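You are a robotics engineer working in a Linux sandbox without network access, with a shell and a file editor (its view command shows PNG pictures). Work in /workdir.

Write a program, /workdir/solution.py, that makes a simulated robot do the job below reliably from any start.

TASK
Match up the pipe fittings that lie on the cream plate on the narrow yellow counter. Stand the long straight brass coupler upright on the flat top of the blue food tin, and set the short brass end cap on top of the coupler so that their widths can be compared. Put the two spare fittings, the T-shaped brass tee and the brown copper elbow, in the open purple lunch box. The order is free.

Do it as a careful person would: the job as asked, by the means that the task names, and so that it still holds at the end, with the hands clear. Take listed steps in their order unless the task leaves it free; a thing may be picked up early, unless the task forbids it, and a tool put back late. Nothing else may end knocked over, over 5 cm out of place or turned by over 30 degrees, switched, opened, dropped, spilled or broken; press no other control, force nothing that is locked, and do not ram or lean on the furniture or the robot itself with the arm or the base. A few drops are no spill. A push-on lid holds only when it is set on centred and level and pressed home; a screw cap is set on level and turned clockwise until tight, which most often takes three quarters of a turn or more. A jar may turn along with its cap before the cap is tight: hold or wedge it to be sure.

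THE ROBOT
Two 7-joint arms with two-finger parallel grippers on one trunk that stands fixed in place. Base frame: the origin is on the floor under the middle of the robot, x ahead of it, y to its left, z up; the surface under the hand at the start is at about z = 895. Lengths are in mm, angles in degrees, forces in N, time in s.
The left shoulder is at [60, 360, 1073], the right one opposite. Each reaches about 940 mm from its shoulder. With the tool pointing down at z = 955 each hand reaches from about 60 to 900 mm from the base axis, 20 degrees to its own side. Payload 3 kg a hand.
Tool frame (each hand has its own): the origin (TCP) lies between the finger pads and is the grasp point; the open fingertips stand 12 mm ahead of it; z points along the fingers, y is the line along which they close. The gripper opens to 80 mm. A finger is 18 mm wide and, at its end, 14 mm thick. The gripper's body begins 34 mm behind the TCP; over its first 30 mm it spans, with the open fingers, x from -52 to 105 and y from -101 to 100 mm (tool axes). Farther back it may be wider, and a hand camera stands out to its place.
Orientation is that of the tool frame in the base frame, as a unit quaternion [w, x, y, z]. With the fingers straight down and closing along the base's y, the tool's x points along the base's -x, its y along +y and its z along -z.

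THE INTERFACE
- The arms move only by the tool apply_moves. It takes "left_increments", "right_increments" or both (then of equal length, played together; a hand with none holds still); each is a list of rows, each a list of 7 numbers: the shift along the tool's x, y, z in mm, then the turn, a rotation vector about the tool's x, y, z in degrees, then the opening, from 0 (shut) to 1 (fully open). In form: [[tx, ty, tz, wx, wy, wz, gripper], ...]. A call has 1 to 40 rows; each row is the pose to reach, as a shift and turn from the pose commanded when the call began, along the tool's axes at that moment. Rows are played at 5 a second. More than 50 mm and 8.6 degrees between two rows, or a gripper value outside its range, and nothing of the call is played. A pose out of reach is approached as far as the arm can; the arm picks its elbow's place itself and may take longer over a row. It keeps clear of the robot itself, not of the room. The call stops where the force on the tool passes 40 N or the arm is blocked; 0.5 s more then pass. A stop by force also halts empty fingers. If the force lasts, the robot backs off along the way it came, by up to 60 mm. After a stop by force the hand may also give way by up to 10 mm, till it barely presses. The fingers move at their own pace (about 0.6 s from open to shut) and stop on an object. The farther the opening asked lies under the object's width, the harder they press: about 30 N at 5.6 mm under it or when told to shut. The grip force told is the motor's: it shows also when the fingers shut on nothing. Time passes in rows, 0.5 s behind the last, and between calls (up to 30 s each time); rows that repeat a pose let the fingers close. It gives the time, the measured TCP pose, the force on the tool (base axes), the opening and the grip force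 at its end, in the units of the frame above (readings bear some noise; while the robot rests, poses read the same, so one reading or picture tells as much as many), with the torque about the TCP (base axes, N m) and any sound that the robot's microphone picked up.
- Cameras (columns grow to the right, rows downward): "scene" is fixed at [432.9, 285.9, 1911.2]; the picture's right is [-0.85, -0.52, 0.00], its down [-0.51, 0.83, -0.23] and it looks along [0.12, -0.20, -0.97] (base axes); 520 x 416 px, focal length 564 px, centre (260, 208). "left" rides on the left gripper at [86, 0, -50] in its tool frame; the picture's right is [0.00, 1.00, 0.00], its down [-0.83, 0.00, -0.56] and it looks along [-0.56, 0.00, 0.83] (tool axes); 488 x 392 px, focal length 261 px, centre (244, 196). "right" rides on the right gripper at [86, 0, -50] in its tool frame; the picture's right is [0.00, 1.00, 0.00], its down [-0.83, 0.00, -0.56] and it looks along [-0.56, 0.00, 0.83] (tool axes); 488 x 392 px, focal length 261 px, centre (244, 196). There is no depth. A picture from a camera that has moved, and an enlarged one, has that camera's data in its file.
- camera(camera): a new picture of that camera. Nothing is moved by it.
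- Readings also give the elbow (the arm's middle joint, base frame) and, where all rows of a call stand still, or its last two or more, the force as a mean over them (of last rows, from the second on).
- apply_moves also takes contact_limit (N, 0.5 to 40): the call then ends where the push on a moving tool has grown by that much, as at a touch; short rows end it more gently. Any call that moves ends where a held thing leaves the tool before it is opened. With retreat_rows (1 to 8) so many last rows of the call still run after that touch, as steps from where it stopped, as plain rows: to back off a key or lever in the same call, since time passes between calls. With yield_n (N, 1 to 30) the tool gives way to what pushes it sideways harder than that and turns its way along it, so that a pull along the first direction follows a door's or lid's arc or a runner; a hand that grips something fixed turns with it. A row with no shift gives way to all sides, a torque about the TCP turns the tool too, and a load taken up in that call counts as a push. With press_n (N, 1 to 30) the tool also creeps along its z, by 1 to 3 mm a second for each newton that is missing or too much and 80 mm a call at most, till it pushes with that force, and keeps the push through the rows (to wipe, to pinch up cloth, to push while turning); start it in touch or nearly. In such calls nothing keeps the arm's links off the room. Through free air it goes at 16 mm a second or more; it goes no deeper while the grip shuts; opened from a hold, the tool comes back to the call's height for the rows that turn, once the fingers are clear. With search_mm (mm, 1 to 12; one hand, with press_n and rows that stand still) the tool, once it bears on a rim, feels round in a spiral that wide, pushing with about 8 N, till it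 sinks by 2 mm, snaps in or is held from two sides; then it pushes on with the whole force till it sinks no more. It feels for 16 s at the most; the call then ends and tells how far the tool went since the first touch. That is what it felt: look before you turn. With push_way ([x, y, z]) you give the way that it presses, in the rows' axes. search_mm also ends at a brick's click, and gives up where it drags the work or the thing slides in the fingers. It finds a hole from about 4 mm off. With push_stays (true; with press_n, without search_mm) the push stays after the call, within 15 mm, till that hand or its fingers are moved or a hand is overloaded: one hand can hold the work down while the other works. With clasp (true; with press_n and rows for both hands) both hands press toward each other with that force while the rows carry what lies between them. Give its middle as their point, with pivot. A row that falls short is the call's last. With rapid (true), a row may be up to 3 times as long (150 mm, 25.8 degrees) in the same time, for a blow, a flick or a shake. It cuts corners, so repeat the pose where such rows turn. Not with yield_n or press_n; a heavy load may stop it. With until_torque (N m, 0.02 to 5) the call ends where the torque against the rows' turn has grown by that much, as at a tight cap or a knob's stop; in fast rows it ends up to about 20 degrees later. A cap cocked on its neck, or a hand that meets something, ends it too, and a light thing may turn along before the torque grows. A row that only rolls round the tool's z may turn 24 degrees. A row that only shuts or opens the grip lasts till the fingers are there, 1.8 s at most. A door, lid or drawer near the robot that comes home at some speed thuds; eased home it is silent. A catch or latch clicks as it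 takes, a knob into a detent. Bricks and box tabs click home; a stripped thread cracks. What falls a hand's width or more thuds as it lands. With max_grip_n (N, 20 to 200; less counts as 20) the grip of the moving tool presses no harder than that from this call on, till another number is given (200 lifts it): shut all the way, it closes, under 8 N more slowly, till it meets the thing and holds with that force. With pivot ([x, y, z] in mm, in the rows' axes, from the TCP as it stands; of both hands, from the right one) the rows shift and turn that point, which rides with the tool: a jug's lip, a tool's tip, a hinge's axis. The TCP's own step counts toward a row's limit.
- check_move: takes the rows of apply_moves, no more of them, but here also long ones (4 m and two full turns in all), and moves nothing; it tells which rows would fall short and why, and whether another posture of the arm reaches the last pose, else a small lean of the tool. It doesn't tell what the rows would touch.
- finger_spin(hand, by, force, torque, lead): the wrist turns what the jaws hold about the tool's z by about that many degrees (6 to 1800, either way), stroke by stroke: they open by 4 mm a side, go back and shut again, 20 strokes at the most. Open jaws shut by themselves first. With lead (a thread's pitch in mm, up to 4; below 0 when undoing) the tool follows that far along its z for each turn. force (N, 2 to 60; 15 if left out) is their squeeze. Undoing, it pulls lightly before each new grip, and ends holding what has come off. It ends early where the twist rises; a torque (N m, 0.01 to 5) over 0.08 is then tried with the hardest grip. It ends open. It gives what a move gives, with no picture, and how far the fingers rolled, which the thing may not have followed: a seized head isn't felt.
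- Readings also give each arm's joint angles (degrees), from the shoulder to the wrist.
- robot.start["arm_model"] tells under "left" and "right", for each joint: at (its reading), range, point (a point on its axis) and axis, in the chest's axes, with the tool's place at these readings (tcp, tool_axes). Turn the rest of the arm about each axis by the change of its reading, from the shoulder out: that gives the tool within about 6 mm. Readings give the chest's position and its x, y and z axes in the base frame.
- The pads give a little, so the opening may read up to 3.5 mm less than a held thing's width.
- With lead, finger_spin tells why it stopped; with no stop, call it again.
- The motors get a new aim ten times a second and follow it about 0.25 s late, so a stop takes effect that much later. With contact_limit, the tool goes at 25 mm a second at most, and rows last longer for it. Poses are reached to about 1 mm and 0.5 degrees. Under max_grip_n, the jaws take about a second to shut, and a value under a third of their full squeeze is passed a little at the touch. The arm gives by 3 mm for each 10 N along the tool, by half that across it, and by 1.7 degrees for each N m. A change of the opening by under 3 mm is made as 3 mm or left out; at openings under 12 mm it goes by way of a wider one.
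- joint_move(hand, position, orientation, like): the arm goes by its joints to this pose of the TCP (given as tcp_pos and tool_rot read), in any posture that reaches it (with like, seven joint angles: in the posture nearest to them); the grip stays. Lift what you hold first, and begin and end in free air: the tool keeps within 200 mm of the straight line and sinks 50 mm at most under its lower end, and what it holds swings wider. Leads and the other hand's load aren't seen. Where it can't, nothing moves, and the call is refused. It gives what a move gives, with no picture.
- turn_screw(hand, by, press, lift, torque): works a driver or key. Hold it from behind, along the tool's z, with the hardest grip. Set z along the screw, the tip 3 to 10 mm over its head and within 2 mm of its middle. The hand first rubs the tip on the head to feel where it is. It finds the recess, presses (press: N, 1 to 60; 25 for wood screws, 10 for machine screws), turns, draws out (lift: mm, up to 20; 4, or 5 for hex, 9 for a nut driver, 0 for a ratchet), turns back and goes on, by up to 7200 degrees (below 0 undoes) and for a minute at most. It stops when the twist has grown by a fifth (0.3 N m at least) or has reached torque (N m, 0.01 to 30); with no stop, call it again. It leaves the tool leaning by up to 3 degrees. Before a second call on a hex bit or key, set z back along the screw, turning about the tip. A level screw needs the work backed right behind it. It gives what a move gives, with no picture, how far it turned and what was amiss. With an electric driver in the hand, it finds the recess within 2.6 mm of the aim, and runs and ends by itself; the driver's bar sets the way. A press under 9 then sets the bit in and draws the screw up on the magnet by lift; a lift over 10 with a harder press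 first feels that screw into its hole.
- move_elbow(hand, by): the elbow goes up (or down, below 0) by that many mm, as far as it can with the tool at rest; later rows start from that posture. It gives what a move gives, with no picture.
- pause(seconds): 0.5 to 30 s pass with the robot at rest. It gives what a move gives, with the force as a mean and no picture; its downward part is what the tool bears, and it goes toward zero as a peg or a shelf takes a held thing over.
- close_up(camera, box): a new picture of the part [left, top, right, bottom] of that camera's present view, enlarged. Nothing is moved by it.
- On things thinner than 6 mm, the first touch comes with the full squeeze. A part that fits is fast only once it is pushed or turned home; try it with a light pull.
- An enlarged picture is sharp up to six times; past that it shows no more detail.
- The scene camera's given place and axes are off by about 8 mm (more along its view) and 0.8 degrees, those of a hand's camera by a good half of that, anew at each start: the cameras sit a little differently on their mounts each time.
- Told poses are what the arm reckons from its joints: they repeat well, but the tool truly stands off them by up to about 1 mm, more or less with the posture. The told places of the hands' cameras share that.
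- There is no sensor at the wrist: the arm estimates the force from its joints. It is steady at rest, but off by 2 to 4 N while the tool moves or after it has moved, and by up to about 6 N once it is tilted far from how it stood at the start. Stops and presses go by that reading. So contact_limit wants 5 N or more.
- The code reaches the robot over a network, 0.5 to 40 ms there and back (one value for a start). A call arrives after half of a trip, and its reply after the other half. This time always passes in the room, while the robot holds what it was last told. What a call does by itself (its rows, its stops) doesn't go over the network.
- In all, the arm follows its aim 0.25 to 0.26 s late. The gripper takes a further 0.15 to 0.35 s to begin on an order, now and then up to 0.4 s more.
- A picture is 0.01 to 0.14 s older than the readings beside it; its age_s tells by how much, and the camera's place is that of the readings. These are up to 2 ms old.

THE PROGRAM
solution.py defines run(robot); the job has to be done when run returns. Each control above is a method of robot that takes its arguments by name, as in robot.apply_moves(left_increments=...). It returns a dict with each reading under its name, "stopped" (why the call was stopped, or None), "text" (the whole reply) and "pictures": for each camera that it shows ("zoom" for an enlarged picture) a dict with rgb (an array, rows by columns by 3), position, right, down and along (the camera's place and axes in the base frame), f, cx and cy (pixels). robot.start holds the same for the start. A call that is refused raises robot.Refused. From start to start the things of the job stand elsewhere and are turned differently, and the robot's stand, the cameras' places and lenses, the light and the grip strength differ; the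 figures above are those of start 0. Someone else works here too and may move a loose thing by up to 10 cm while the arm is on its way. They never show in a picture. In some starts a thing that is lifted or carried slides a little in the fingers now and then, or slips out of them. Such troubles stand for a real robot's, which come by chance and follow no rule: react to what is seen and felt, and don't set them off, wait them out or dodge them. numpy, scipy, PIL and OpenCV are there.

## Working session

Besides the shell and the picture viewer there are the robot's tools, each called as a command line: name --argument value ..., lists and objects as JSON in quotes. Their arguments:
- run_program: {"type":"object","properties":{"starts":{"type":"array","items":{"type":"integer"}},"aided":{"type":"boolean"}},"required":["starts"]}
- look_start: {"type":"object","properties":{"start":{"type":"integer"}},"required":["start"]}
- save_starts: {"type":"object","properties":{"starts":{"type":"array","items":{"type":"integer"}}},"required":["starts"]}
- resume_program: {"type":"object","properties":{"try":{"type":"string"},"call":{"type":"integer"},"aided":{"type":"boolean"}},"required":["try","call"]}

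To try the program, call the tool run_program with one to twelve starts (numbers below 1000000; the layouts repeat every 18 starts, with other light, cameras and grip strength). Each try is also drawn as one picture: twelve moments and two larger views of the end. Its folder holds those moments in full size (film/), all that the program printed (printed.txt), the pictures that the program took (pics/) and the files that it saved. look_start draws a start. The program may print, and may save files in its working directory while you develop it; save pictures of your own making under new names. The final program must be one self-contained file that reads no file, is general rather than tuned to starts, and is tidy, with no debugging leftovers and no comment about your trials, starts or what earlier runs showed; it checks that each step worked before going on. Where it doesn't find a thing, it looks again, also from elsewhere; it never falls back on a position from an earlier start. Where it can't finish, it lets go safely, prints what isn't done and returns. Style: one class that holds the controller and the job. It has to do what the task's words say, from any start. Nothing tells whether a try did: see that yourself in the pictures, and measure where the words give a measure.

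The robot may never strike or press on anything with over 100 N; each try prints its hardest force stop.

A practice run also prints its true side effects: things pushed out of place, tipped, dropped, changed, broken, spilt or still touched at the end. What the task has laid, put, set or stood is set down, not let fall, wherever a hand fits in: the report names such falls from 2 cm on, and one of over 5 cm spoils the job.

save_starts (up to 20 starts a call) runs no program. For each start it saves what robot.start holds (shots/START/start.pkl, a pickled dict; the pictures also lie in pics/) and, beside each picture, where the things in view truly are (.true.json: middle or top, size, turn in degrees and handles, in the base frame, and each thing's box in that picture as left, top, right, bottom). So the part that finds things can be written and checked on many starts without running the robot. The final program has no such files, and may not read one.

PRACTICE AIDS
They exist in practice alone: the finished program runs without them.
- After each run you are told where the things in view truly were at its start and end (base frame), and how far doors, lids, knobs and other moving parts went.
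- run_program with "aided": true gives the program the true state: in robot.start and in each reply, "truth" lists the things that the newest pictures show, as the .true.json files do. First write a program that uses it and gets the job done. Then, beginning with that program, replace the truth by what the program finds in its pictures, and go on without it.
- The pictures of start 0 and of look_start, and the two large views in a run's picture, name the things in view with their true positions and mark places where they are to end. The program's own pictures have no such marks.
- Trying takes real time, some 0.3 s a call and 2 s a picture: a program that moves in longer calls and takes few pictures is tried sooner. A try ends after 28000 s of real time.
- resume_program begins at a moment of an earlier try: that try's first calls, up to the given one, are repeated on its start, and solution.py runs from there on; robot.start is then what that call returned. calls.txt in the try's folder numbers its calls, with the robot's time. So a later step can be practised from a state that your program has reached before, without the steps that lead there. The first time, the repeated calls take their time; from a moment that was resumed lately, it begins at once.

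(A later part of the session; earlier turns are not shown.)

```bash
cd /workdir; sed -n 700,1100p job.py; cat dev.py
```

```text
                self.robot.pause(seconds=1.5)
                raise RuntimeError("it slipped out of the fingers")
        return not self.reading["stopped"]

    def follow_load(self):
        origin, axes = self.frame(self.load.hand)
        self.load.piece.pos, self.load.piece.rot = origin + axes @ self.load.pos, axes @ self.load.rot

    def set_opening(self, hand, opening):
        self.opening[hand] = opening
        self.play(hand, [[0, 0, 0, 0, 0, 0, opening / FULL_OPENING]])

    def move(self, hand, *poses, step=40, **options):
        """Go through the poses in straight lines; tell whether nothing stopped the hand."""
        path = self.subdivide([self.pose(hand), *poses], step, 7)
        return all(self.play(hand, self.rows(hand, path[first:first + 24]), **options)
                   for first in range(0, len(path), 24))

    def carry(self, hand, *poses, step=35):
        """A move on which nothing should be met."""
        if not self.move(hand, *poses, step=step):
            self.handlings += 1
            raise RuntimeError(f"the arm was stopped: {self.reading['stopped']}")

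    def withdraw(self, hand):
        self.move(hand, raised(self.pose(hand), 35), step=15)

    def within_bounds(self, hand, pose):
        """The pose, drawn back as far as the doors and the arm's reach demand."""
        front = (pose[:3] + BODY @ tool_axes(pose).T)[:, 0].max()
        pose = pose - [max(0, front - (self.back + DOOR_GAP - 15)), 0, 0, 0, 0]
        while self.reach(hand, pose) > FULL_REACH - 10 and pose[0] > MAP_X[0]:
            pose = pose - [3, 0, 0, 0, 0]
        return pose

    def clear_height(self, hand, path, gap):
        """For each pose, the lowest z at which the hand and its load keep that gap to all under them."""
        load = self.load if self.load and self.load.hand == hand else None
        relief = self.relief(without=load and load.piece)
        openings = {self.reading[hand + "_opening"], max(self.opening[hand], self.reading[hand + "_opening"])}
        heights = []
        for pose in path:
            axes = tool_axes(pose)
            room = min(self.headroom(relief, pose[:3], axes, opening) for opening in openings)
            if load:
                shape = load.pos + np.vstack(load.piece.parts) @ load.rot.T
                room = min(room, self.gap(relief.wide, pose[:3] + shape @ axes.T))
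            heights.append(pose[2] - room + gap)
        return np.array(heights)

    def travel(self, hand, pose, gap=20, opening=None):
        """Go straight to a pose if the way is clear, else up, across and down."""
        start = self.pose(hand)
        line = [start, *self.subdivide([start, pose], 8, 4)]
        if opening is not None:
            self.opening[hand] = opening
        needed = self.clear_height(hand, line, gap)
        heights = np.array(line)[:, 2]
        shortfall = needed - heights
        if np.linalg.norm((pose - start)[:2]) < 12 and shortfall.max() <= max(0, shortfall[0], shortfall[-1]) + 1:
            self.carry(hand, pose)
            return
        if shortfall.max() > 0:
            heights[:] = max(needed.max(), min(start[2], pose[2]))
            heights = np.maximum(heights, np.array(line)[:, 2])
        way = [self.within_bounds(hand, np.r_[step[:2], z, step[3:]]) for step, z in zip(line, heights)]
        if way[0][2] > start[2] + 2:
            self.carry(hand, way[0])
        self.carry(hand, *way[4:-1:4], way[-1])
        if np.linalg.norm(self.pose(hand) - pose) > 2:
            self.carry(hand, pose, step=25)

    @staticmethod
    def parking(hand):
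        return np.array([480, 310 * SIDES[hand], 1200, 0, 15], float)

    def park(self, hand):
        if not self.is_at(hand, self.parking(hand)):
            start = self.pose(hand)
            self.travel(hand, self.within_bounds(hand, raised(start, max(0, 1090 - start[2]))))
            self.travel(hand, self.parking(hand), gap=30)

    def use(self, hand):
        self.park(self.other(hand))

    # ------------------------------------------------------------------------------------------ looking

    def read_camera(self, hand):
        """A hand's camera in the tool frame."""
        picture = self.robot.start["pictures"][hand]
        origin, axes = self.frame(hand)
        return Record(origin=(picture["position"] - origin) @ axes, size=np.array(picture["rgb"].shape[1::-1]),
                      axes=axes.T @ np.c_[picture["right"], picture["down"], picture["along"]],
                      focal=picture["f"], centre=np.array([picture["cx"], picture["cy"]]), error=np.zeros(4))

    @staticmethod
    def corrected(camera, error):
        """A camera's data put right by a shift along its axes and a roll."""
        return Record(**{**vars(camera), "origin": camera.origin + camera.axes @ error[:3],
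                         "axes": camera.axes @ turn(Z, error[3])})

    def calibrate(self, hand):
        """Find how a camera sits on its mount from where it shows the open fingers' dark pads."""
        camera = self.cameras[hand]
        bright = self.look(hand).rgb.max(2)
        pads = (PAD_CENTRE + self.reading[hand + "_opening"] / 2 * Y) * np.array([[1, -1, 1], [1, 1, 1]])
        pixels, areas = [], []
        for corner in np.maximum(project(camera, pads).astype(int) - [55, 62], 0):
            patch = cv2.resize(bright[corner[1]:corner[1] + 124, corner[0]:corner[0] + 110], None, fx=3, fy=3)
            low, high = np.percentile(patch, [6, 55])
            dark = morph(patch < low + 0.42 * (high - low), cv2.MORPH_CLOSE, 2).astype(np.uint8)
            dark = cv2.morphologyEx(dark, cv2.MORPH_OPEN, cv2.getStructuringElement(cv2.MORPH_ELLIPSE, (21, 21)))
            found = blobs(dark, 1000)
            if not found:
                return False
            moments = cv2.moments(found[0])
            pixels.append(corner + (np.array([moments["m10"], moments["m01"]]) / moments["m00"] + 0.5) / 3)
            areas.append(moments["m00"] / 9)
        error = least_squares(lambda e: (project(self.corrected(camera, e), pads) - pixels).ravel(), np.zeros(4)).x
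        areas = np.array(areas) * (self.pixel_size(self.corrected(camera, error), pads[0])) ** 2
        if abs(areas / PAD_AREA - 1).max() > 0.17 or abs(error[:3]).max() > 20 or abs(error[3]) > 2:
            return False
        camera.error = error
        return True

    @staticmethod
    def pixel_size(view, point):
        return max((point - view.origin) @ view.axes[:, 2], 10) / view.focal

    def look(self, hand, points=None, radius=0):
        """A picture from a hand's camera; with points, enlarged to show them and that much round them."""
        camera = self.cameras[hand]
        origin, axes = self.frame(hand)
        if points is None:
            picture = self.robot.camera(camera=hand)["pictures"][hand]
        else:
            true, local = self.corrected(camera, camera.error), (np.array(points) - origin) @ axes
            margins = np.array([[radius / self.pixel_size(true, point)] for point in local])
            low = np.clip((project(true, local) - margins).min(0), 0, camera.size - 60)
            high = np.clip((project(true, local) + margins).max(0), low + 60, camera.size)
            picture = self.robot.close_up(camera=hand, box=np.r_[low, high].astype(int).tolist())["pictures"]["zoom"]
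        view = self.corrected(Record(
            origin=np.array(picture["position"]), axes=np.c_[picture["right"], picture["down"], picture["along"]],
            focal=picture["f"], centre=np.array([picture["cx"], picture["cy"]]),
            rgb=cv2.GaussianBlur(picture["rgb"].astype(np.float32), (0, 0), 0.8)), camera.error)
        solids = [origin + part @ axes.T for part in self.fingers(self.reading[hand + "_opening"])]
        view.fingers = morph(self.silhouette(view, solids + [np.vstack([a[a[:, 2] > a[:, 2].mean()], b])
                                                             for a, b in (solids[:2], solids[2:])]), cv2.MORPH_DILATE, 2)
        return view

    @staticmethod
    def silhouette(view, solids):
        return fill([project(view, points) for points in solids], view.rgb.shape)

    @staticmethod
    def shown(view, points):
        """The share of the points that falls inside the picture."""
        pixels = project(view, points)
        return ((pixels > 0) & (pixels < view.rgb.shape[1::-1])).all(-1).mean()

    def observe(self, hand, points, radius, holders=True):
        """Bring all that this hand sees up to date, the fittings from a close-up of the points; give what was seen."""
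        seen = self.find_holders(self.look(hand)) if holders else []
        view = self.look(hand, points, radius)
        self.mark_metal(view)
        if self.load:
            self.find_load(view)
        return seen + self.find_pieces(view)

    def locate(self, thing, hand="right"):
        """Look for a thing where it was last, then round there from other sides, then all along the counter."""
        for point, radius, yaw in self.search_order(thing):
            if self.load:
                looker = self.load.hand
            else:
                looker = hand if SIDES[hand] * point[1] > -130 else self.other(hand)
            self.use(looker)
            back, up = (25, 80) if radius < 70 else (50, 185)
            pose = np.r_[point + turn(Z, yaw) @ [-back, 0, up], yaw, 12]
            pose[1] = np.clip(pose[1], 110 - self.ends[-1], self.ends[1] - 110)
            pose = self.within_bounds(looker, pose)
            pose[2] = max(pose[2], self.clear_height(looker, [pose], 25)[0])
            self.travel(looker, self.within_bounds(looker, pose), gap=25 if self.load else 20)
            if thing in self.observe(looker, [point] + ([self.load.piece.pos] if self.load else []), radius):
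                return
        thing.pos = None
        raise RuntimeError(f"the {thing.name} is not to be found")

    def search_order(self, thing):
        """Points to look at, how much to take in round them, and the hand's yaw for it."""
        middle = self.back - COUNTER_DEPTH / 2 if np.isfinite(self.back) else 650
        last = thing.pos
        if last is not None:
            if thing in self.pieces:
                yield self.resting(thing, last, thing.rot)[0], 45, 0
            elif thing is not self.plate:
                yield last + 15 * Z, 45, 0
            for yaw in (0, 35, -35):
                yield np.array([middle, last[1], COUNTER_TOP + 10]), 110, yaw
        for holder in (self.plate, self.box, self.tin):
            if holder.pos is not None and holder is not thing and thing in self.pieces:
                yield np.append(holder.pos[:2], COUNTER_TOP + 10), 110, 0
        for y in sorted(range(-420, 421, 120), key=lambda y: abs(y - (0 if last is None else last[1]))):
            if -self.ends[-1] < y < self.ends[1]:
                yield np.array([middle, y, COUNTER_TOP + 10]), 120, 0

    # ------------------------------------------------------------------------------------------ the counter and the holders

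    def find_counter(self, view, side):
        """Find the dark line at the back of the counter, and how far the counter is free on this side."""
        xs, ys = np.arange(520.0, 900), view.origin[1] + np.arange(-300.0, 300, 2)
        grid = np.stack(np.broadcast_arrays(xs[:, None], ys, COUNTER_TOP), -1)
        red, green, blue = np.moveaxis(sample(view, view.rgb, grid), -1, 0)
        yellow = (green > 0.72 * red) & (green < 1.02 * red) & (blue < 0.78 * green)
        profile = np.percentile(red, 40, axis=1)
        rows = np.flatnonzero(yellow.mean(1) > 0.4)
        if len(rows) < 100:
            return
        dark = np.flatnonzero(profile < 0.45 * np.median(profile[rows[:150]]))
        dark = dark[dark > rows[0] + COUNTER_DEPTH / 2]
        if len(dark) == 0:
            return
        self.back = min(self.back, xs[dark[0]])
        inside = (xs > self.back - COUNTER_DEPTH + 20) & (xs < self.back - 20)
        solids = self.box_solids(self.box.pos, self.box.yaw) if self.box.pos is not None else []
        solids += [prism(24, radius, COUNTER_TOP, top) + holder.pos * [1, 1, 0] for holder, radius, top in
                   ((self.plate, PLATE_RADIUS, PLATE_RIM), (self.tin, TIN_RADIUS, TIN_TOP)) if holder.pos is not None]
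        known = morph(self.silhouette(view, [np.vstack(solids[:2])] + solids[2:] if self.box.pos is not None else solids),
                      cv2.MORPH_DILATE, 8) | view.fingers
        foreign = ~yellow & (sample(view, (~known).astype(np.float32), grid) > 0.5)
        blocked = np.convolve(foreign[inside].mean(0) > 0.25, np.ones(8), "valid") == 8
        outermost = max([side * holder.pos[1] for holder in (self.plate, self.tin, self.box) if holder.pos is not None]
                        + [side * view.origin[1]])
        starts = side * (ys[:len(blocked)] if side > 0 else ys[7:])[blocked]
        self.ends[side] = min(starts[starts > outermost], default=np.inf)

    def find_holders(self, view):
        """Update the plate, the tin and the box from a whole picture; give those that it shows."""
        hidden = view.fingers
        if self.load:
            hidden = hidden | self.silhouette(view, self.solids(self.load.piece))
        seen = []
        for holder, finder, size in ((self.plate, self.find_plate, PLATE_RADIUS), (self.tin, self.find_tin, TIN_RADIUS),
                                     (self.box, self.find_box, BOX_HALF[1])):
            pos = finder(view, hidden)
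            if pos is None:
                continue
            if holder.pos is not None and np.linalg.norm(pos - holder.pos) > 8:
                for piece in self.pieces:
                    if piece.pos is not None and np.linalg.norm((piece.pos - holder.pos)[:2]) < size:
                        piece.pos, piece.seen = piece.pos + pos - holder.pos, -1
                if self.load:
                    self.follow_load()
            holder.pos = pos
            seen.append(holder)
        return seen

    def find_plate(self, view, hidden):
        """The plate, by the thin dark line on its rim."""
        red = view.rgb[..., 0]
        lines = 1 - red / (cv2.morphologyEx(red, cv2.MORPH_CLOSE, np.ones((9, 9))) + 5)
        lines = cv2.GaussianBlur(np.clip(lines - 0.1, 0, 0.4) / 0.4 * ~hidden, (0, 0), 1)
        grid = np.stack(np.broadcast_arrays(np.arange(440.0, 900, 2)[:, None], np.arange(-450.0, 450, 2), PLATE_RIM), -1)
        size = int(PLATE_RADIUS / 2) + 3
        template = cv2.circle(np.zeros((2 * size + 1,) * 2, np.float32), (size, size), round(PLATE_RADIUS / 2), 1, 2)
        votes = cv2.filter2D(sample(view, lines, grid), -1, template, borderType=cv2.BORDER_CONSTANT)
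        ring = prism(120, PLATE_RADIUS, 0, 0)[None, :120]
        start = grid[np.unravel_index(votes.argmax(), votes.shape)][:2]
        best = descend(lambda xy: -sample(view, lines, ring + [*xy, PLATE_RIM]).mean(), start, 2).x
        if (sample(view, lines, ring + [*best, PLATE_RIM]) > 0.25).mean() < 0.5:
            return None
        return np.append(best, PLATE_PROFILE[1][0])

    def find_tin(self, view, hidden):
        """The tin, by the two blue bands of its label."""
        red, green, blue = np.moveaxis(view.rgb, -1, 0)
        mask = morph((blue > 1.15 * green) & (blue > 1.4 * red) & (green > red) & (blue > 25), cv2.MORPH_OPEN, 1)
        sections = [(prism(24, TIN_RADIUS, low, high), is_blue) for low, high, is_blue in TIN_BANDS]

        def bands(xy):
            drawn = np.zeros_like(mask)
            for points, is_blue in sections:
                drawn[self.silhouette(view, [points + [*xy, 0]])] = is_blue
            return drawn & ~hidden

        def misfit(xy):
            drawn = bands(xy)
            return 0.5 * (drawn & ~mask).sum() + (mask & ~drawn).sum()

        fronts = [cast(view, blob.mean(0), z)[:2] - view.origin[:2] for blob in blobs(mask, 60)[:3] for z in (920, 980)]
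        starts = [view.origin[:2] + front * (1 + 0.75 * TIN_RADIUS / np.linalg.norm(front)) for front in fronts]
        if not starts:
            return None
        starts += [] if self.tin.pos is None else [self.tin.pos[:2]]
        best = min((descend(misfit, start, 8) for start in sorted(starts, key=misfit)[:3]), key=lambda fit: fit.fun).x
        drawn, whole = bands(best), prism(24, TIN_RADIUS, COUNTER_TOP, TIN_TOP) + [*best, 0]
        stray = mask & ~drawn & morph(self.silhouette(view, [whole]), cv2.MORPH_DILATE, 10)
        if (drawn & mask).sum() < max(200, 0.35 * drawn.sum(), 2.5 * stray.sum()) or self.shown(view, whole) < 0.8:
            return None
        return np.append(best, TIN_TOP)

    @staticmethod
    def box_solids(pos, yaw):
        """The outlines of the box's rim and foot."""
        return [ring @ turn(Z, yaw).T + [pos[0], pos[1], 0] for ring in
                (rounded_rectangle(BOX_HALF, 20, BOX_RIM), rounded_rectangle(BOX_FLOOR_HALF + 3, 15, COUNTER_TOP))]

    def find_box(self, view, hidden):
        """The box, by its purple opening; its outer wall mirrors the counter and may show in any colour."""
        red, green, blue = np.moveaxis(view.rgb, -1, 0)
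        purple = (blue > 1.6 * green) & (red > 1.25 * green) & (blue > 0.9 * red) & (blue > 12)
        patches = blobs(morph(purple, cv2.MORPH_OPEN, 2), 400)
        if not patches:
            return None
        mask = fill([np.vstack([p for p in patches if cv2.contourArea(p) > 0.05 * cv2.contourArea(patches[0])]) + 0.5],
                    purple.shape)

        def misfit(pose):
            rim, foot = self.box_solids(pose, pose[2])
            opening, whole = self.silhouette(view, [rim]), self.silhouette(view, [np.vstack([rim, foot])])
            return (opening & ~mask & ~hidden).sum() + (mask & ~whole).sum()

        starts = [np.append(cast(view, centroid(mask), BOX_RIM - 8)[:2], yaw) for yaw in range(-90, 90, 20)]
        starts += [] if self.box.pos is None else [np.append(self.box.pos[:2], self.box.yaw)]
        best = min((descend(misfit, start, 8) for start in sorted(starts, key=misfit)[:3]), key=lambda fit: fit.fun)
        if best.fun > 0.1 * mask.sum() or self.shown(view, self.box_solids(best.x, best.x[2])[0]) < 0.6:
            return None
        self.box.yaw = best.x[2]
        return np.append(best.x[:2], BOX_FLOOR)

    # ------------------------------------------------------------------------------------------ the fittings

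    @staticmethod
    def mark_metal(view):
        """Add to a view how warm each pixel's colour is, and which pixels are surely or maybe brass or copper."""
        red, green, blue = np.moveaxis(view.rgb, -1, 0)
        view.warmth = (red - blue) / (red + blue + 50)
        sure = (blue < 0.24 * red) & (green < 0.83 * red) & (view.warmth > 0.35)
        outlines = blobs(morph(morph(sure, cv2.MORPH_OPEN, 2), cv2.MORPH_CLOSE, 2), 120)
        view.metal = cv2.drawContours(np.zeros(sure.shape, np.uint8), outlines, -1, 1, cv2.FILLED) > 0
        view.metallic = view.metal | ((blue < 0.45 * red) & (green < 0.8 * red)) | ((blue < 0.8 * red) & (green < 0.5 * red))

    def hidden_parts(self, view, guess, others):
        """The pixels at which a fitting's edge need not show."""
        hidden = others | (view.fingers & ~morph(view.metal, cv2.MORPH_DILATE, 4))
        if guess.piece.mark is not None:
            discs = self.silhouette(view, [guess.pos + sign * guess.piece.mark @ guess.rot.T for sign in (1, -1)])
            hidden |= morph(discs, cv2.MORPH_DILATE, 2) & ~morph(view.metal, cv2.MORPH_DILATE, 1)
        if self.box.pos is not None and self.box_margin(*guess.pos[:2]) > 0 and guess.pos[2] < BOX_RIM:
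            hidden |= ~self.silhouette(view, self.box_solids(self.box.pos, self.box.yaw)[:1])
        hidden[:5] = hidden[-5:] = hidden[:, :5] = hidden[:, -5:] = True
        return hidden

    def trace(self, view, guess, others, reach):
        """Search that far across a guess's silhouette for steps from metal to background.

        Gives the steps' pixels and the number of places searched, and notes in the guess what share of its edge shows.
        """
        guess.drawn = self.silhouette(view, self.solids(guess))
        guess.hidden = self.hidden_parts(view, guess, others)
        rim = np.vstack([np.zeros((0, 2), int), *blobs(guess.drawn, 50)])[::3]
        plain = rim[~guess.hidden[rim[:, 1], rim[:, 0]]]
        guess.plain = len(plain) / max(len(rim), 1)
        if len(plain) == 0:
            return plain, 0
        soft = cv2.GaussianBlur(guess.drawn.astype(np.float32), (0, 0), 2)
        inward = np.dstack([cv2.Sobel(soft, -1, 1, 0), cv2.Sobel(soft, -1, 0, 1)])[plain[:, 1], plain[:, 0]]
        inward /= np.linalg.norm(inward, axis=1, keepdims=True) + 1e-9
        span = max(3, reach / self.pixel_size(view, guess.pos))
        offsets = np.arange(-span - 2, span + 2, 0.5)
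        probes = (plain[:, None] - offsets[:, None] * inward[:, None]).astype(np.float32)
        warmth = cv2.remap(view.warmth, probes[..., 0], probes[..., 1], cv2.INTER_LINEAR, borderMode=cv2.BORDER_REPLICATE)
        steps = warmth[:, :-6] - warmth[:, 6:]
        peaks = (steps[:, 1:-1] >= np.maximum(steps[:, :-2], steps[:, 2:])) & (steps[:, 1:-1] > 0.08)
        merit = peaks * np.sqrt(abs(steps[:, 1:-1])) * np.exp(-(offsets[4:-4] / span) ** 2)
        edges = probes[np.arange(len(plain)), merit.argmax(1) + 4] - EDGE_BLUR * inward + 0.5
        return edges[peaks.any(1)], len(plain)

    def fit(self, view, piece, pos, rot, others, axes, spread, floor=-np.inf):
        """The pose near this one that best suits the picture; `spread` tells how far it is likely to shift and turn."""
        size = self.pixel_size(view, pos)

        def posed(change):
            return Record(piece=piece, parts=piece.parts, pos=pos + axes @ change[:3], rot=turn(axes @ change[3:], 1) @ rot)

        def gaps(change, points):
            return size * signed_distance([project(view, part) for part in self.solids(posed(change))], points)

        def residuals(change, points, tolerance):
            sunk = max(0, floor - (pos + axes @ change[:3])[2])
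            return np.r_[np.sqrt(30 / len(points)) * soften(gaps(change, points) / tolerance),
                         1.5 * soften(change / spread), 2 * sunk]

        change = np.zeros(6)
        for reach in (6, 4, 2):
            points, _ = self.trace(view, posed(change), others, reach)
            if len(points) >= 12:
                change = least_squares(residuals, change, args=(points, reach / 4), x_scale=[1, 1, 1, 4, 4, 4],
                                       ftol=1e-3, max_nfev=20).x
        guess = posed(change)
        points, searched = self.trace(view, guess, others, 1.5)


# ---- development logging
import time as _time, traceback as _tb
_N={'coupler':'pipe coupler','cap':'pipe cap','tee':'pipe tee','elbow':'pipe elbow','tin':'food tin','box':'lunch box','plate':'enamel plate'}
def _say(*a):
    with np.printoptions(suppress=True,precision=1,linewidth=250), open('log.txt','a') as f: print(*a,file=f)
class _Spy:
    def __init__(s,r): s.r=r; s.start=r.start; s.Refused=r.Refused; s.n=0; s.truth={}; s.t=0
    def __getattr__(s,name):
        def call(**k):
            s.n+=1; rep=getattr(s.r,name)(**k)
            for t in rep.get('truth') or []: s.truth[t['name']]=t
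            if name=='apply_moves':
                h=[x for x in k if x.endswith('_increments')][0][:-11]; s.t=rep['time']
                _say(s.n,f"{rep['time']:.1f}",h[0],len(k[h+'_increments']),s.job.__class__.pose(Record(frame=lambda hh:(np.array(rep[h+'_tcp_pos']),Rotation.from_quat(np.roll(rep[h+'_tool_rot'],-1)).as_matrix())),h),'op',rep[h+'_opening'],rep[h+'_grasp_force'],'F',rep[h+'_force'],k.get('contact_limit',''),(rep['stopped'] or '')[:110],[l for l in rep['text'].split('\n') if 'sound' in l or 'short' in l] or '')
            elif name=='check_move' and 'short' in rep['text']: _say(s.n,'check',rep['text'][:200].replace('\n',' '))
            return rep
        return call
class Dev(FittingsJob):
    def tell(s,t):
        T=s.robot.truth.get(_N[t.name]); o=f"{t.name}"
        if t.pos is None: return o+':None'
        with np.printoptions(suppress=True,precision=1):
            o+=f"{t.pos}"
            if t in s.pieces: o+=f"t{np.degrees(np.arccos(np.clip(t.rot[2,2],-1,1))):.0f}"
            if T: o+=f"e{(t.pos-T['centre'])[:3 if t in s.pieces else 2]}"+(f"T{T['tilt']}" if T['tilt'] else '')
        return o
    def fit(s,*a,**k):
        g=super().fit(*a,**k); s.mis.append(f"{g.piece.name[:3]}{g.misfit:.2f}"); return g
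    def observe(s,hand,*a,**k):
        s.mis=[]; seen=super().observe(hand,*a,**k)
        _say(s.robot.n,'  SEE',*[s.tell(t) for t in seen],*(['LOAD',s.tell(s.load.piece),s.load.pos] if s.load else []),'|',*s.mis[:10]); return seen
    def calibrate(s,hand):
        r=super().calibrate(hand); _say('cal',hand,r,s.cameras[hand].error); return r
    def find_counter(s,*a):
        super().find_counter(*a); _say('counter',s.back,s.ends,*[s.tell(t) for t in (s.plate,s.tin,s.box)])
    def choose_way(s,hand,piece):
        t=_time.process_time(); r=super().choose_way(hand,piece); _say('WAY',piece.name,r[0],r[1] and r[1].places[0],f'{_time.process_time()-t:.1f}s'); return r
    def attempt(s,what,step,*a):
        def logged(*a):
            try: step(*a)
            except (RuntimeError,s.robot.Refused) as e: _say('FAIL',what,e); raise
        _say('STEP',what); super().attempt(what,logged,*a)
def run(robot):
    spy=_Spy(robot); job=spy.job=globals().get('Test',Dev)(spy)
    try: job.run()
    except Exception: print(_tb.format_exc()[-900:])
    print('calls',spy.n,'time',spy.t)
```

```bash
cd /workdir; sed -n 1100,1230p job.py
```

```text
        points, searched = self.trace(view, guess, others, 1.5)
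        guess.misfit = np.inf
        if guess.plain > 0.3 and self.has_colour(view, guess, others):
            suited = np.clip(1.1 + size - abs(gaps(change, points)), 0, 1).sum() / searched
            guess.misfit = 1 - suited + (guess.drawn & ~guess.hidden & ~view.metallic).sum() / guess.drawn.sum()
        return guess

    def has_colour(self, view, guess, others):
        """Whether a guess lies in the picture and on enough metal of its fitting's kind."""
        own = guess.drawn & view.metal & ~others
        if self.shown(view, np.vstack(self.solids(guess))) < 0.7 or own.sum() < max(100, 0.2 * guess.drawn.sum()):
            return False
        red, green = view.rgb[own][:, :2].T
        lit = red >= np.median(red)
        return (np.median(green[lit] / red[lit]) < 0.6) == guess.piece.copper

    def covered(self, view, pieces):
        """The pixels that these fittings take up, with a small margin."""
        mask = np.zeros(view.metal.shape, bool)
        for piece in pieces:
            if self.shown(view, np.vstack(self.solids(piece))) > 0:
                drawn = self.silhouette(view, self.solids(piece))
                mask |= morph(drawn, cv2.MORPH_DILATE, 1.5 / self.pixel_size(view, piece.pos))
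        return mask

    def find_pieces(self, view):
        """Update the fittings that rest in this view, first where they were and then anywhere; give those seen."""
        held = [self.load.piece] if self.load else []
        resting = [piece for piece in self.pieces if piece not in held]
        guesses = []
        for piece in resting:
            if piece.pos is not None and self.shown(view, np.vstack(self.solids(piece))) > 0.6:
                others = self.covered(view, [other for other in self.pieces if other is not piece and other.pos is not None])
                guess = self.fit_resting(view, piece, piece.pos, piece.rot, others)
                if guess.plain < 0.7 and np.linalg.norm(guess.pos - piece.pos) < 6:
                    guess.pos, guess.rot = piece.pos, piece.rot
                guesses.append(guess)
        sure = [guess for guess in guesses if guess.misfit < 0.22]
        others = self.covered(view, sure + held)
        for outline in blobs(morph(view.metal & ~others, cv2.MORPH_OPEN, 3), 300)[:6]:
            if outline.min() > 1 and (outline.max(0) < np.array(view.metal.shape[::-1]) - 2).all():
                blob = cv2.drawContours(np.zeros(view.metal.shape, np.uint8), [outline], -1, 1, cv2.FILLED) > 0
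                for piece in resting:
                    if not any(guess.piece is piece for guess in sure):
                        guesses += self.recognise(view, piece, blob, others)
        seen, taken = [], np.zeros_like(view.metal)
        for guess in sorted(guesses, key=lambda guess: guess.misfit):
            if guess.misfit < 0.5 and guess.piece not in seen and taken[guess.drawn].mean() < 0.7:
                self.accept(view, guess)
                seen.append(guess.piece)
                taken |= guess.drawn
        return seen

    def fit_resting(self, view, piece, pos, rot, others):
        pos, rot = self.resting(piece, pos, rot)
        return self.fit(view, piece, pos, rot, others, np.eye(3), np.array([20, 20, 1, 2, 2, 60]), floor=pos[2] - 1)

    def recognise(self, view, piece, blob, others):
        """Fits of a fitting to a patch of metal, one for each way and height in which it could rest there."""
        pixel = centroid(blob)
        coupler = self.things["coupler"]
        levels = [PLATE_PROFILE[1][0], TIN_TOP] + ([self.extent(coupler)[1]] if self.is_done(coupler) else [])
        for up, level in itertools.product(piece.rests, levels):
            upright = align(up, Z)
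            height = level + self.rest_height(piece, upright)
            centre = cast(view, pixel, height)
            if abs(self.resting(piece, centre, upright)[0][2] - height) > 22 or centre[0] > self.back + DOOR_GAP:
                continue
            starts = []
            for yaw in range(0, 360, 20):
                pose = Record(parts=piece.parts, pos=centre, rot=turn(Z, yaw) @ upright)
                drawn = self.silhouette(view, self.solids(pose))
                if drawn.any():
                    pose.pos = cast(view, 2 * pixel - centroid(drawn), height)
                    drawn = self.silhouette(view, self.solids(pose))
                    starts.append(((drawn & blob).sum() / (drawn | blob).sum(), pose))
            overlap, pose = max(starts, key=lambda start: start[0], default=(0, None))
            if overlap > 0.5:
                guess = self.fit_resting(view, piece, pose.pos, pose.rot, others)
                guess.misfit += 0.15 if piece.pos is None else 0.2
                if guess.plain > 0.7:
                    yield guess

    def accept(self, view, guess):
        """Take over a fitted pose, turned end for end if the dark disc tells so."""
        piece = guess.piece
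        piece.pos, piece.rot, piece.seen = guess.pos, guess.rot, self.handlings
        if piece.mark is not None:
            toward = view.origin - piece.pos
            facing = piece.rot[:, 2] @ toward / np.linalg.norm(toward)
            rings = piece.mark * np.array([[[0.6, 0.6, 1]], [[1.2, 1.2, 0.9]]])
            inner, outer = np.median(sample(view, view.rgb[..., 0] - view.rgb[..., 2],
                                            piece.pos + np.sign(facing) * rings @ piece.rot.T), axis=1)
            if abs(facing) > 0.35 and (inner < 0.6 * outer) != (facing > 0):
                piece.rot = piece.rot @ turn(X, 180)

    def possible_holds(self):
        """The load's poses in the tool frame at which the pads lie flat on a grip that suits the opening."""
        opening = self.reading[self.load.hand + "_opening"]
        holds = []
        for way in self.load.piece.grips:
            axis = self.load.rot @ way.axis
            if abs(axis[1]) > 0.8 and -2 < way.width - opening < 4:
                rot = align(axis, np.sign(axis[1]) * Y) @ self.load.rot
                if not any(np.allclose(rot, other, atol=0.02) for _, _, other in holds):
                    pos = self.load.pos * [1, 0, 1] - (rot @ way.point)[1] * Y
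                    holds.append((abs(way.width - 0.5 - opening), pos, rot))
        return [(pos, rot) for _, pos, rot in sorted(holds, key=lambda hold: hold[0])]

    def find_load(self, view):
        """Update how the load sits in the fingers, where it may have slid or turned."""
        piece = self.load.piece
        origin, axes = self.frame(self.load.hand)
        others = self.covered(view, [other for other in self.pieces if other is not piece and other.pos is not None])
        others &= ~morph(self.silhouette(view, self.solids(piece)), cv2.MORPH_ERODE, 8)
        fits = [self.fit(view, piece, origin + axes @ pos - slide * Z, axes @ rot, others, axes,
                         np.array([2, 0.7, 5, 2, 6, 2]))
                for pos, rot in self.possible_holds() or [(self.load.pos, self.load.rot)] for slide in (0, 7)]
        best = min(fits, key=lambda guess: guess.misfit)
        if best.misfit < 0.45:
            self.load.pos, self.load.rot = (best.pos - origin) @ axes, axes.T @ best.rot
            self.follow_load()

    def bite(self):
        """How far the fingertips reach down past the load's top."""
        origin, axes = self.frame(self.load.hand)
        return self.extent(self.load.piece)[1] - (origin + PAD @ axes.T)[:, 2].min()


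def run(robot):
    FittingsJob(robot).run()
```

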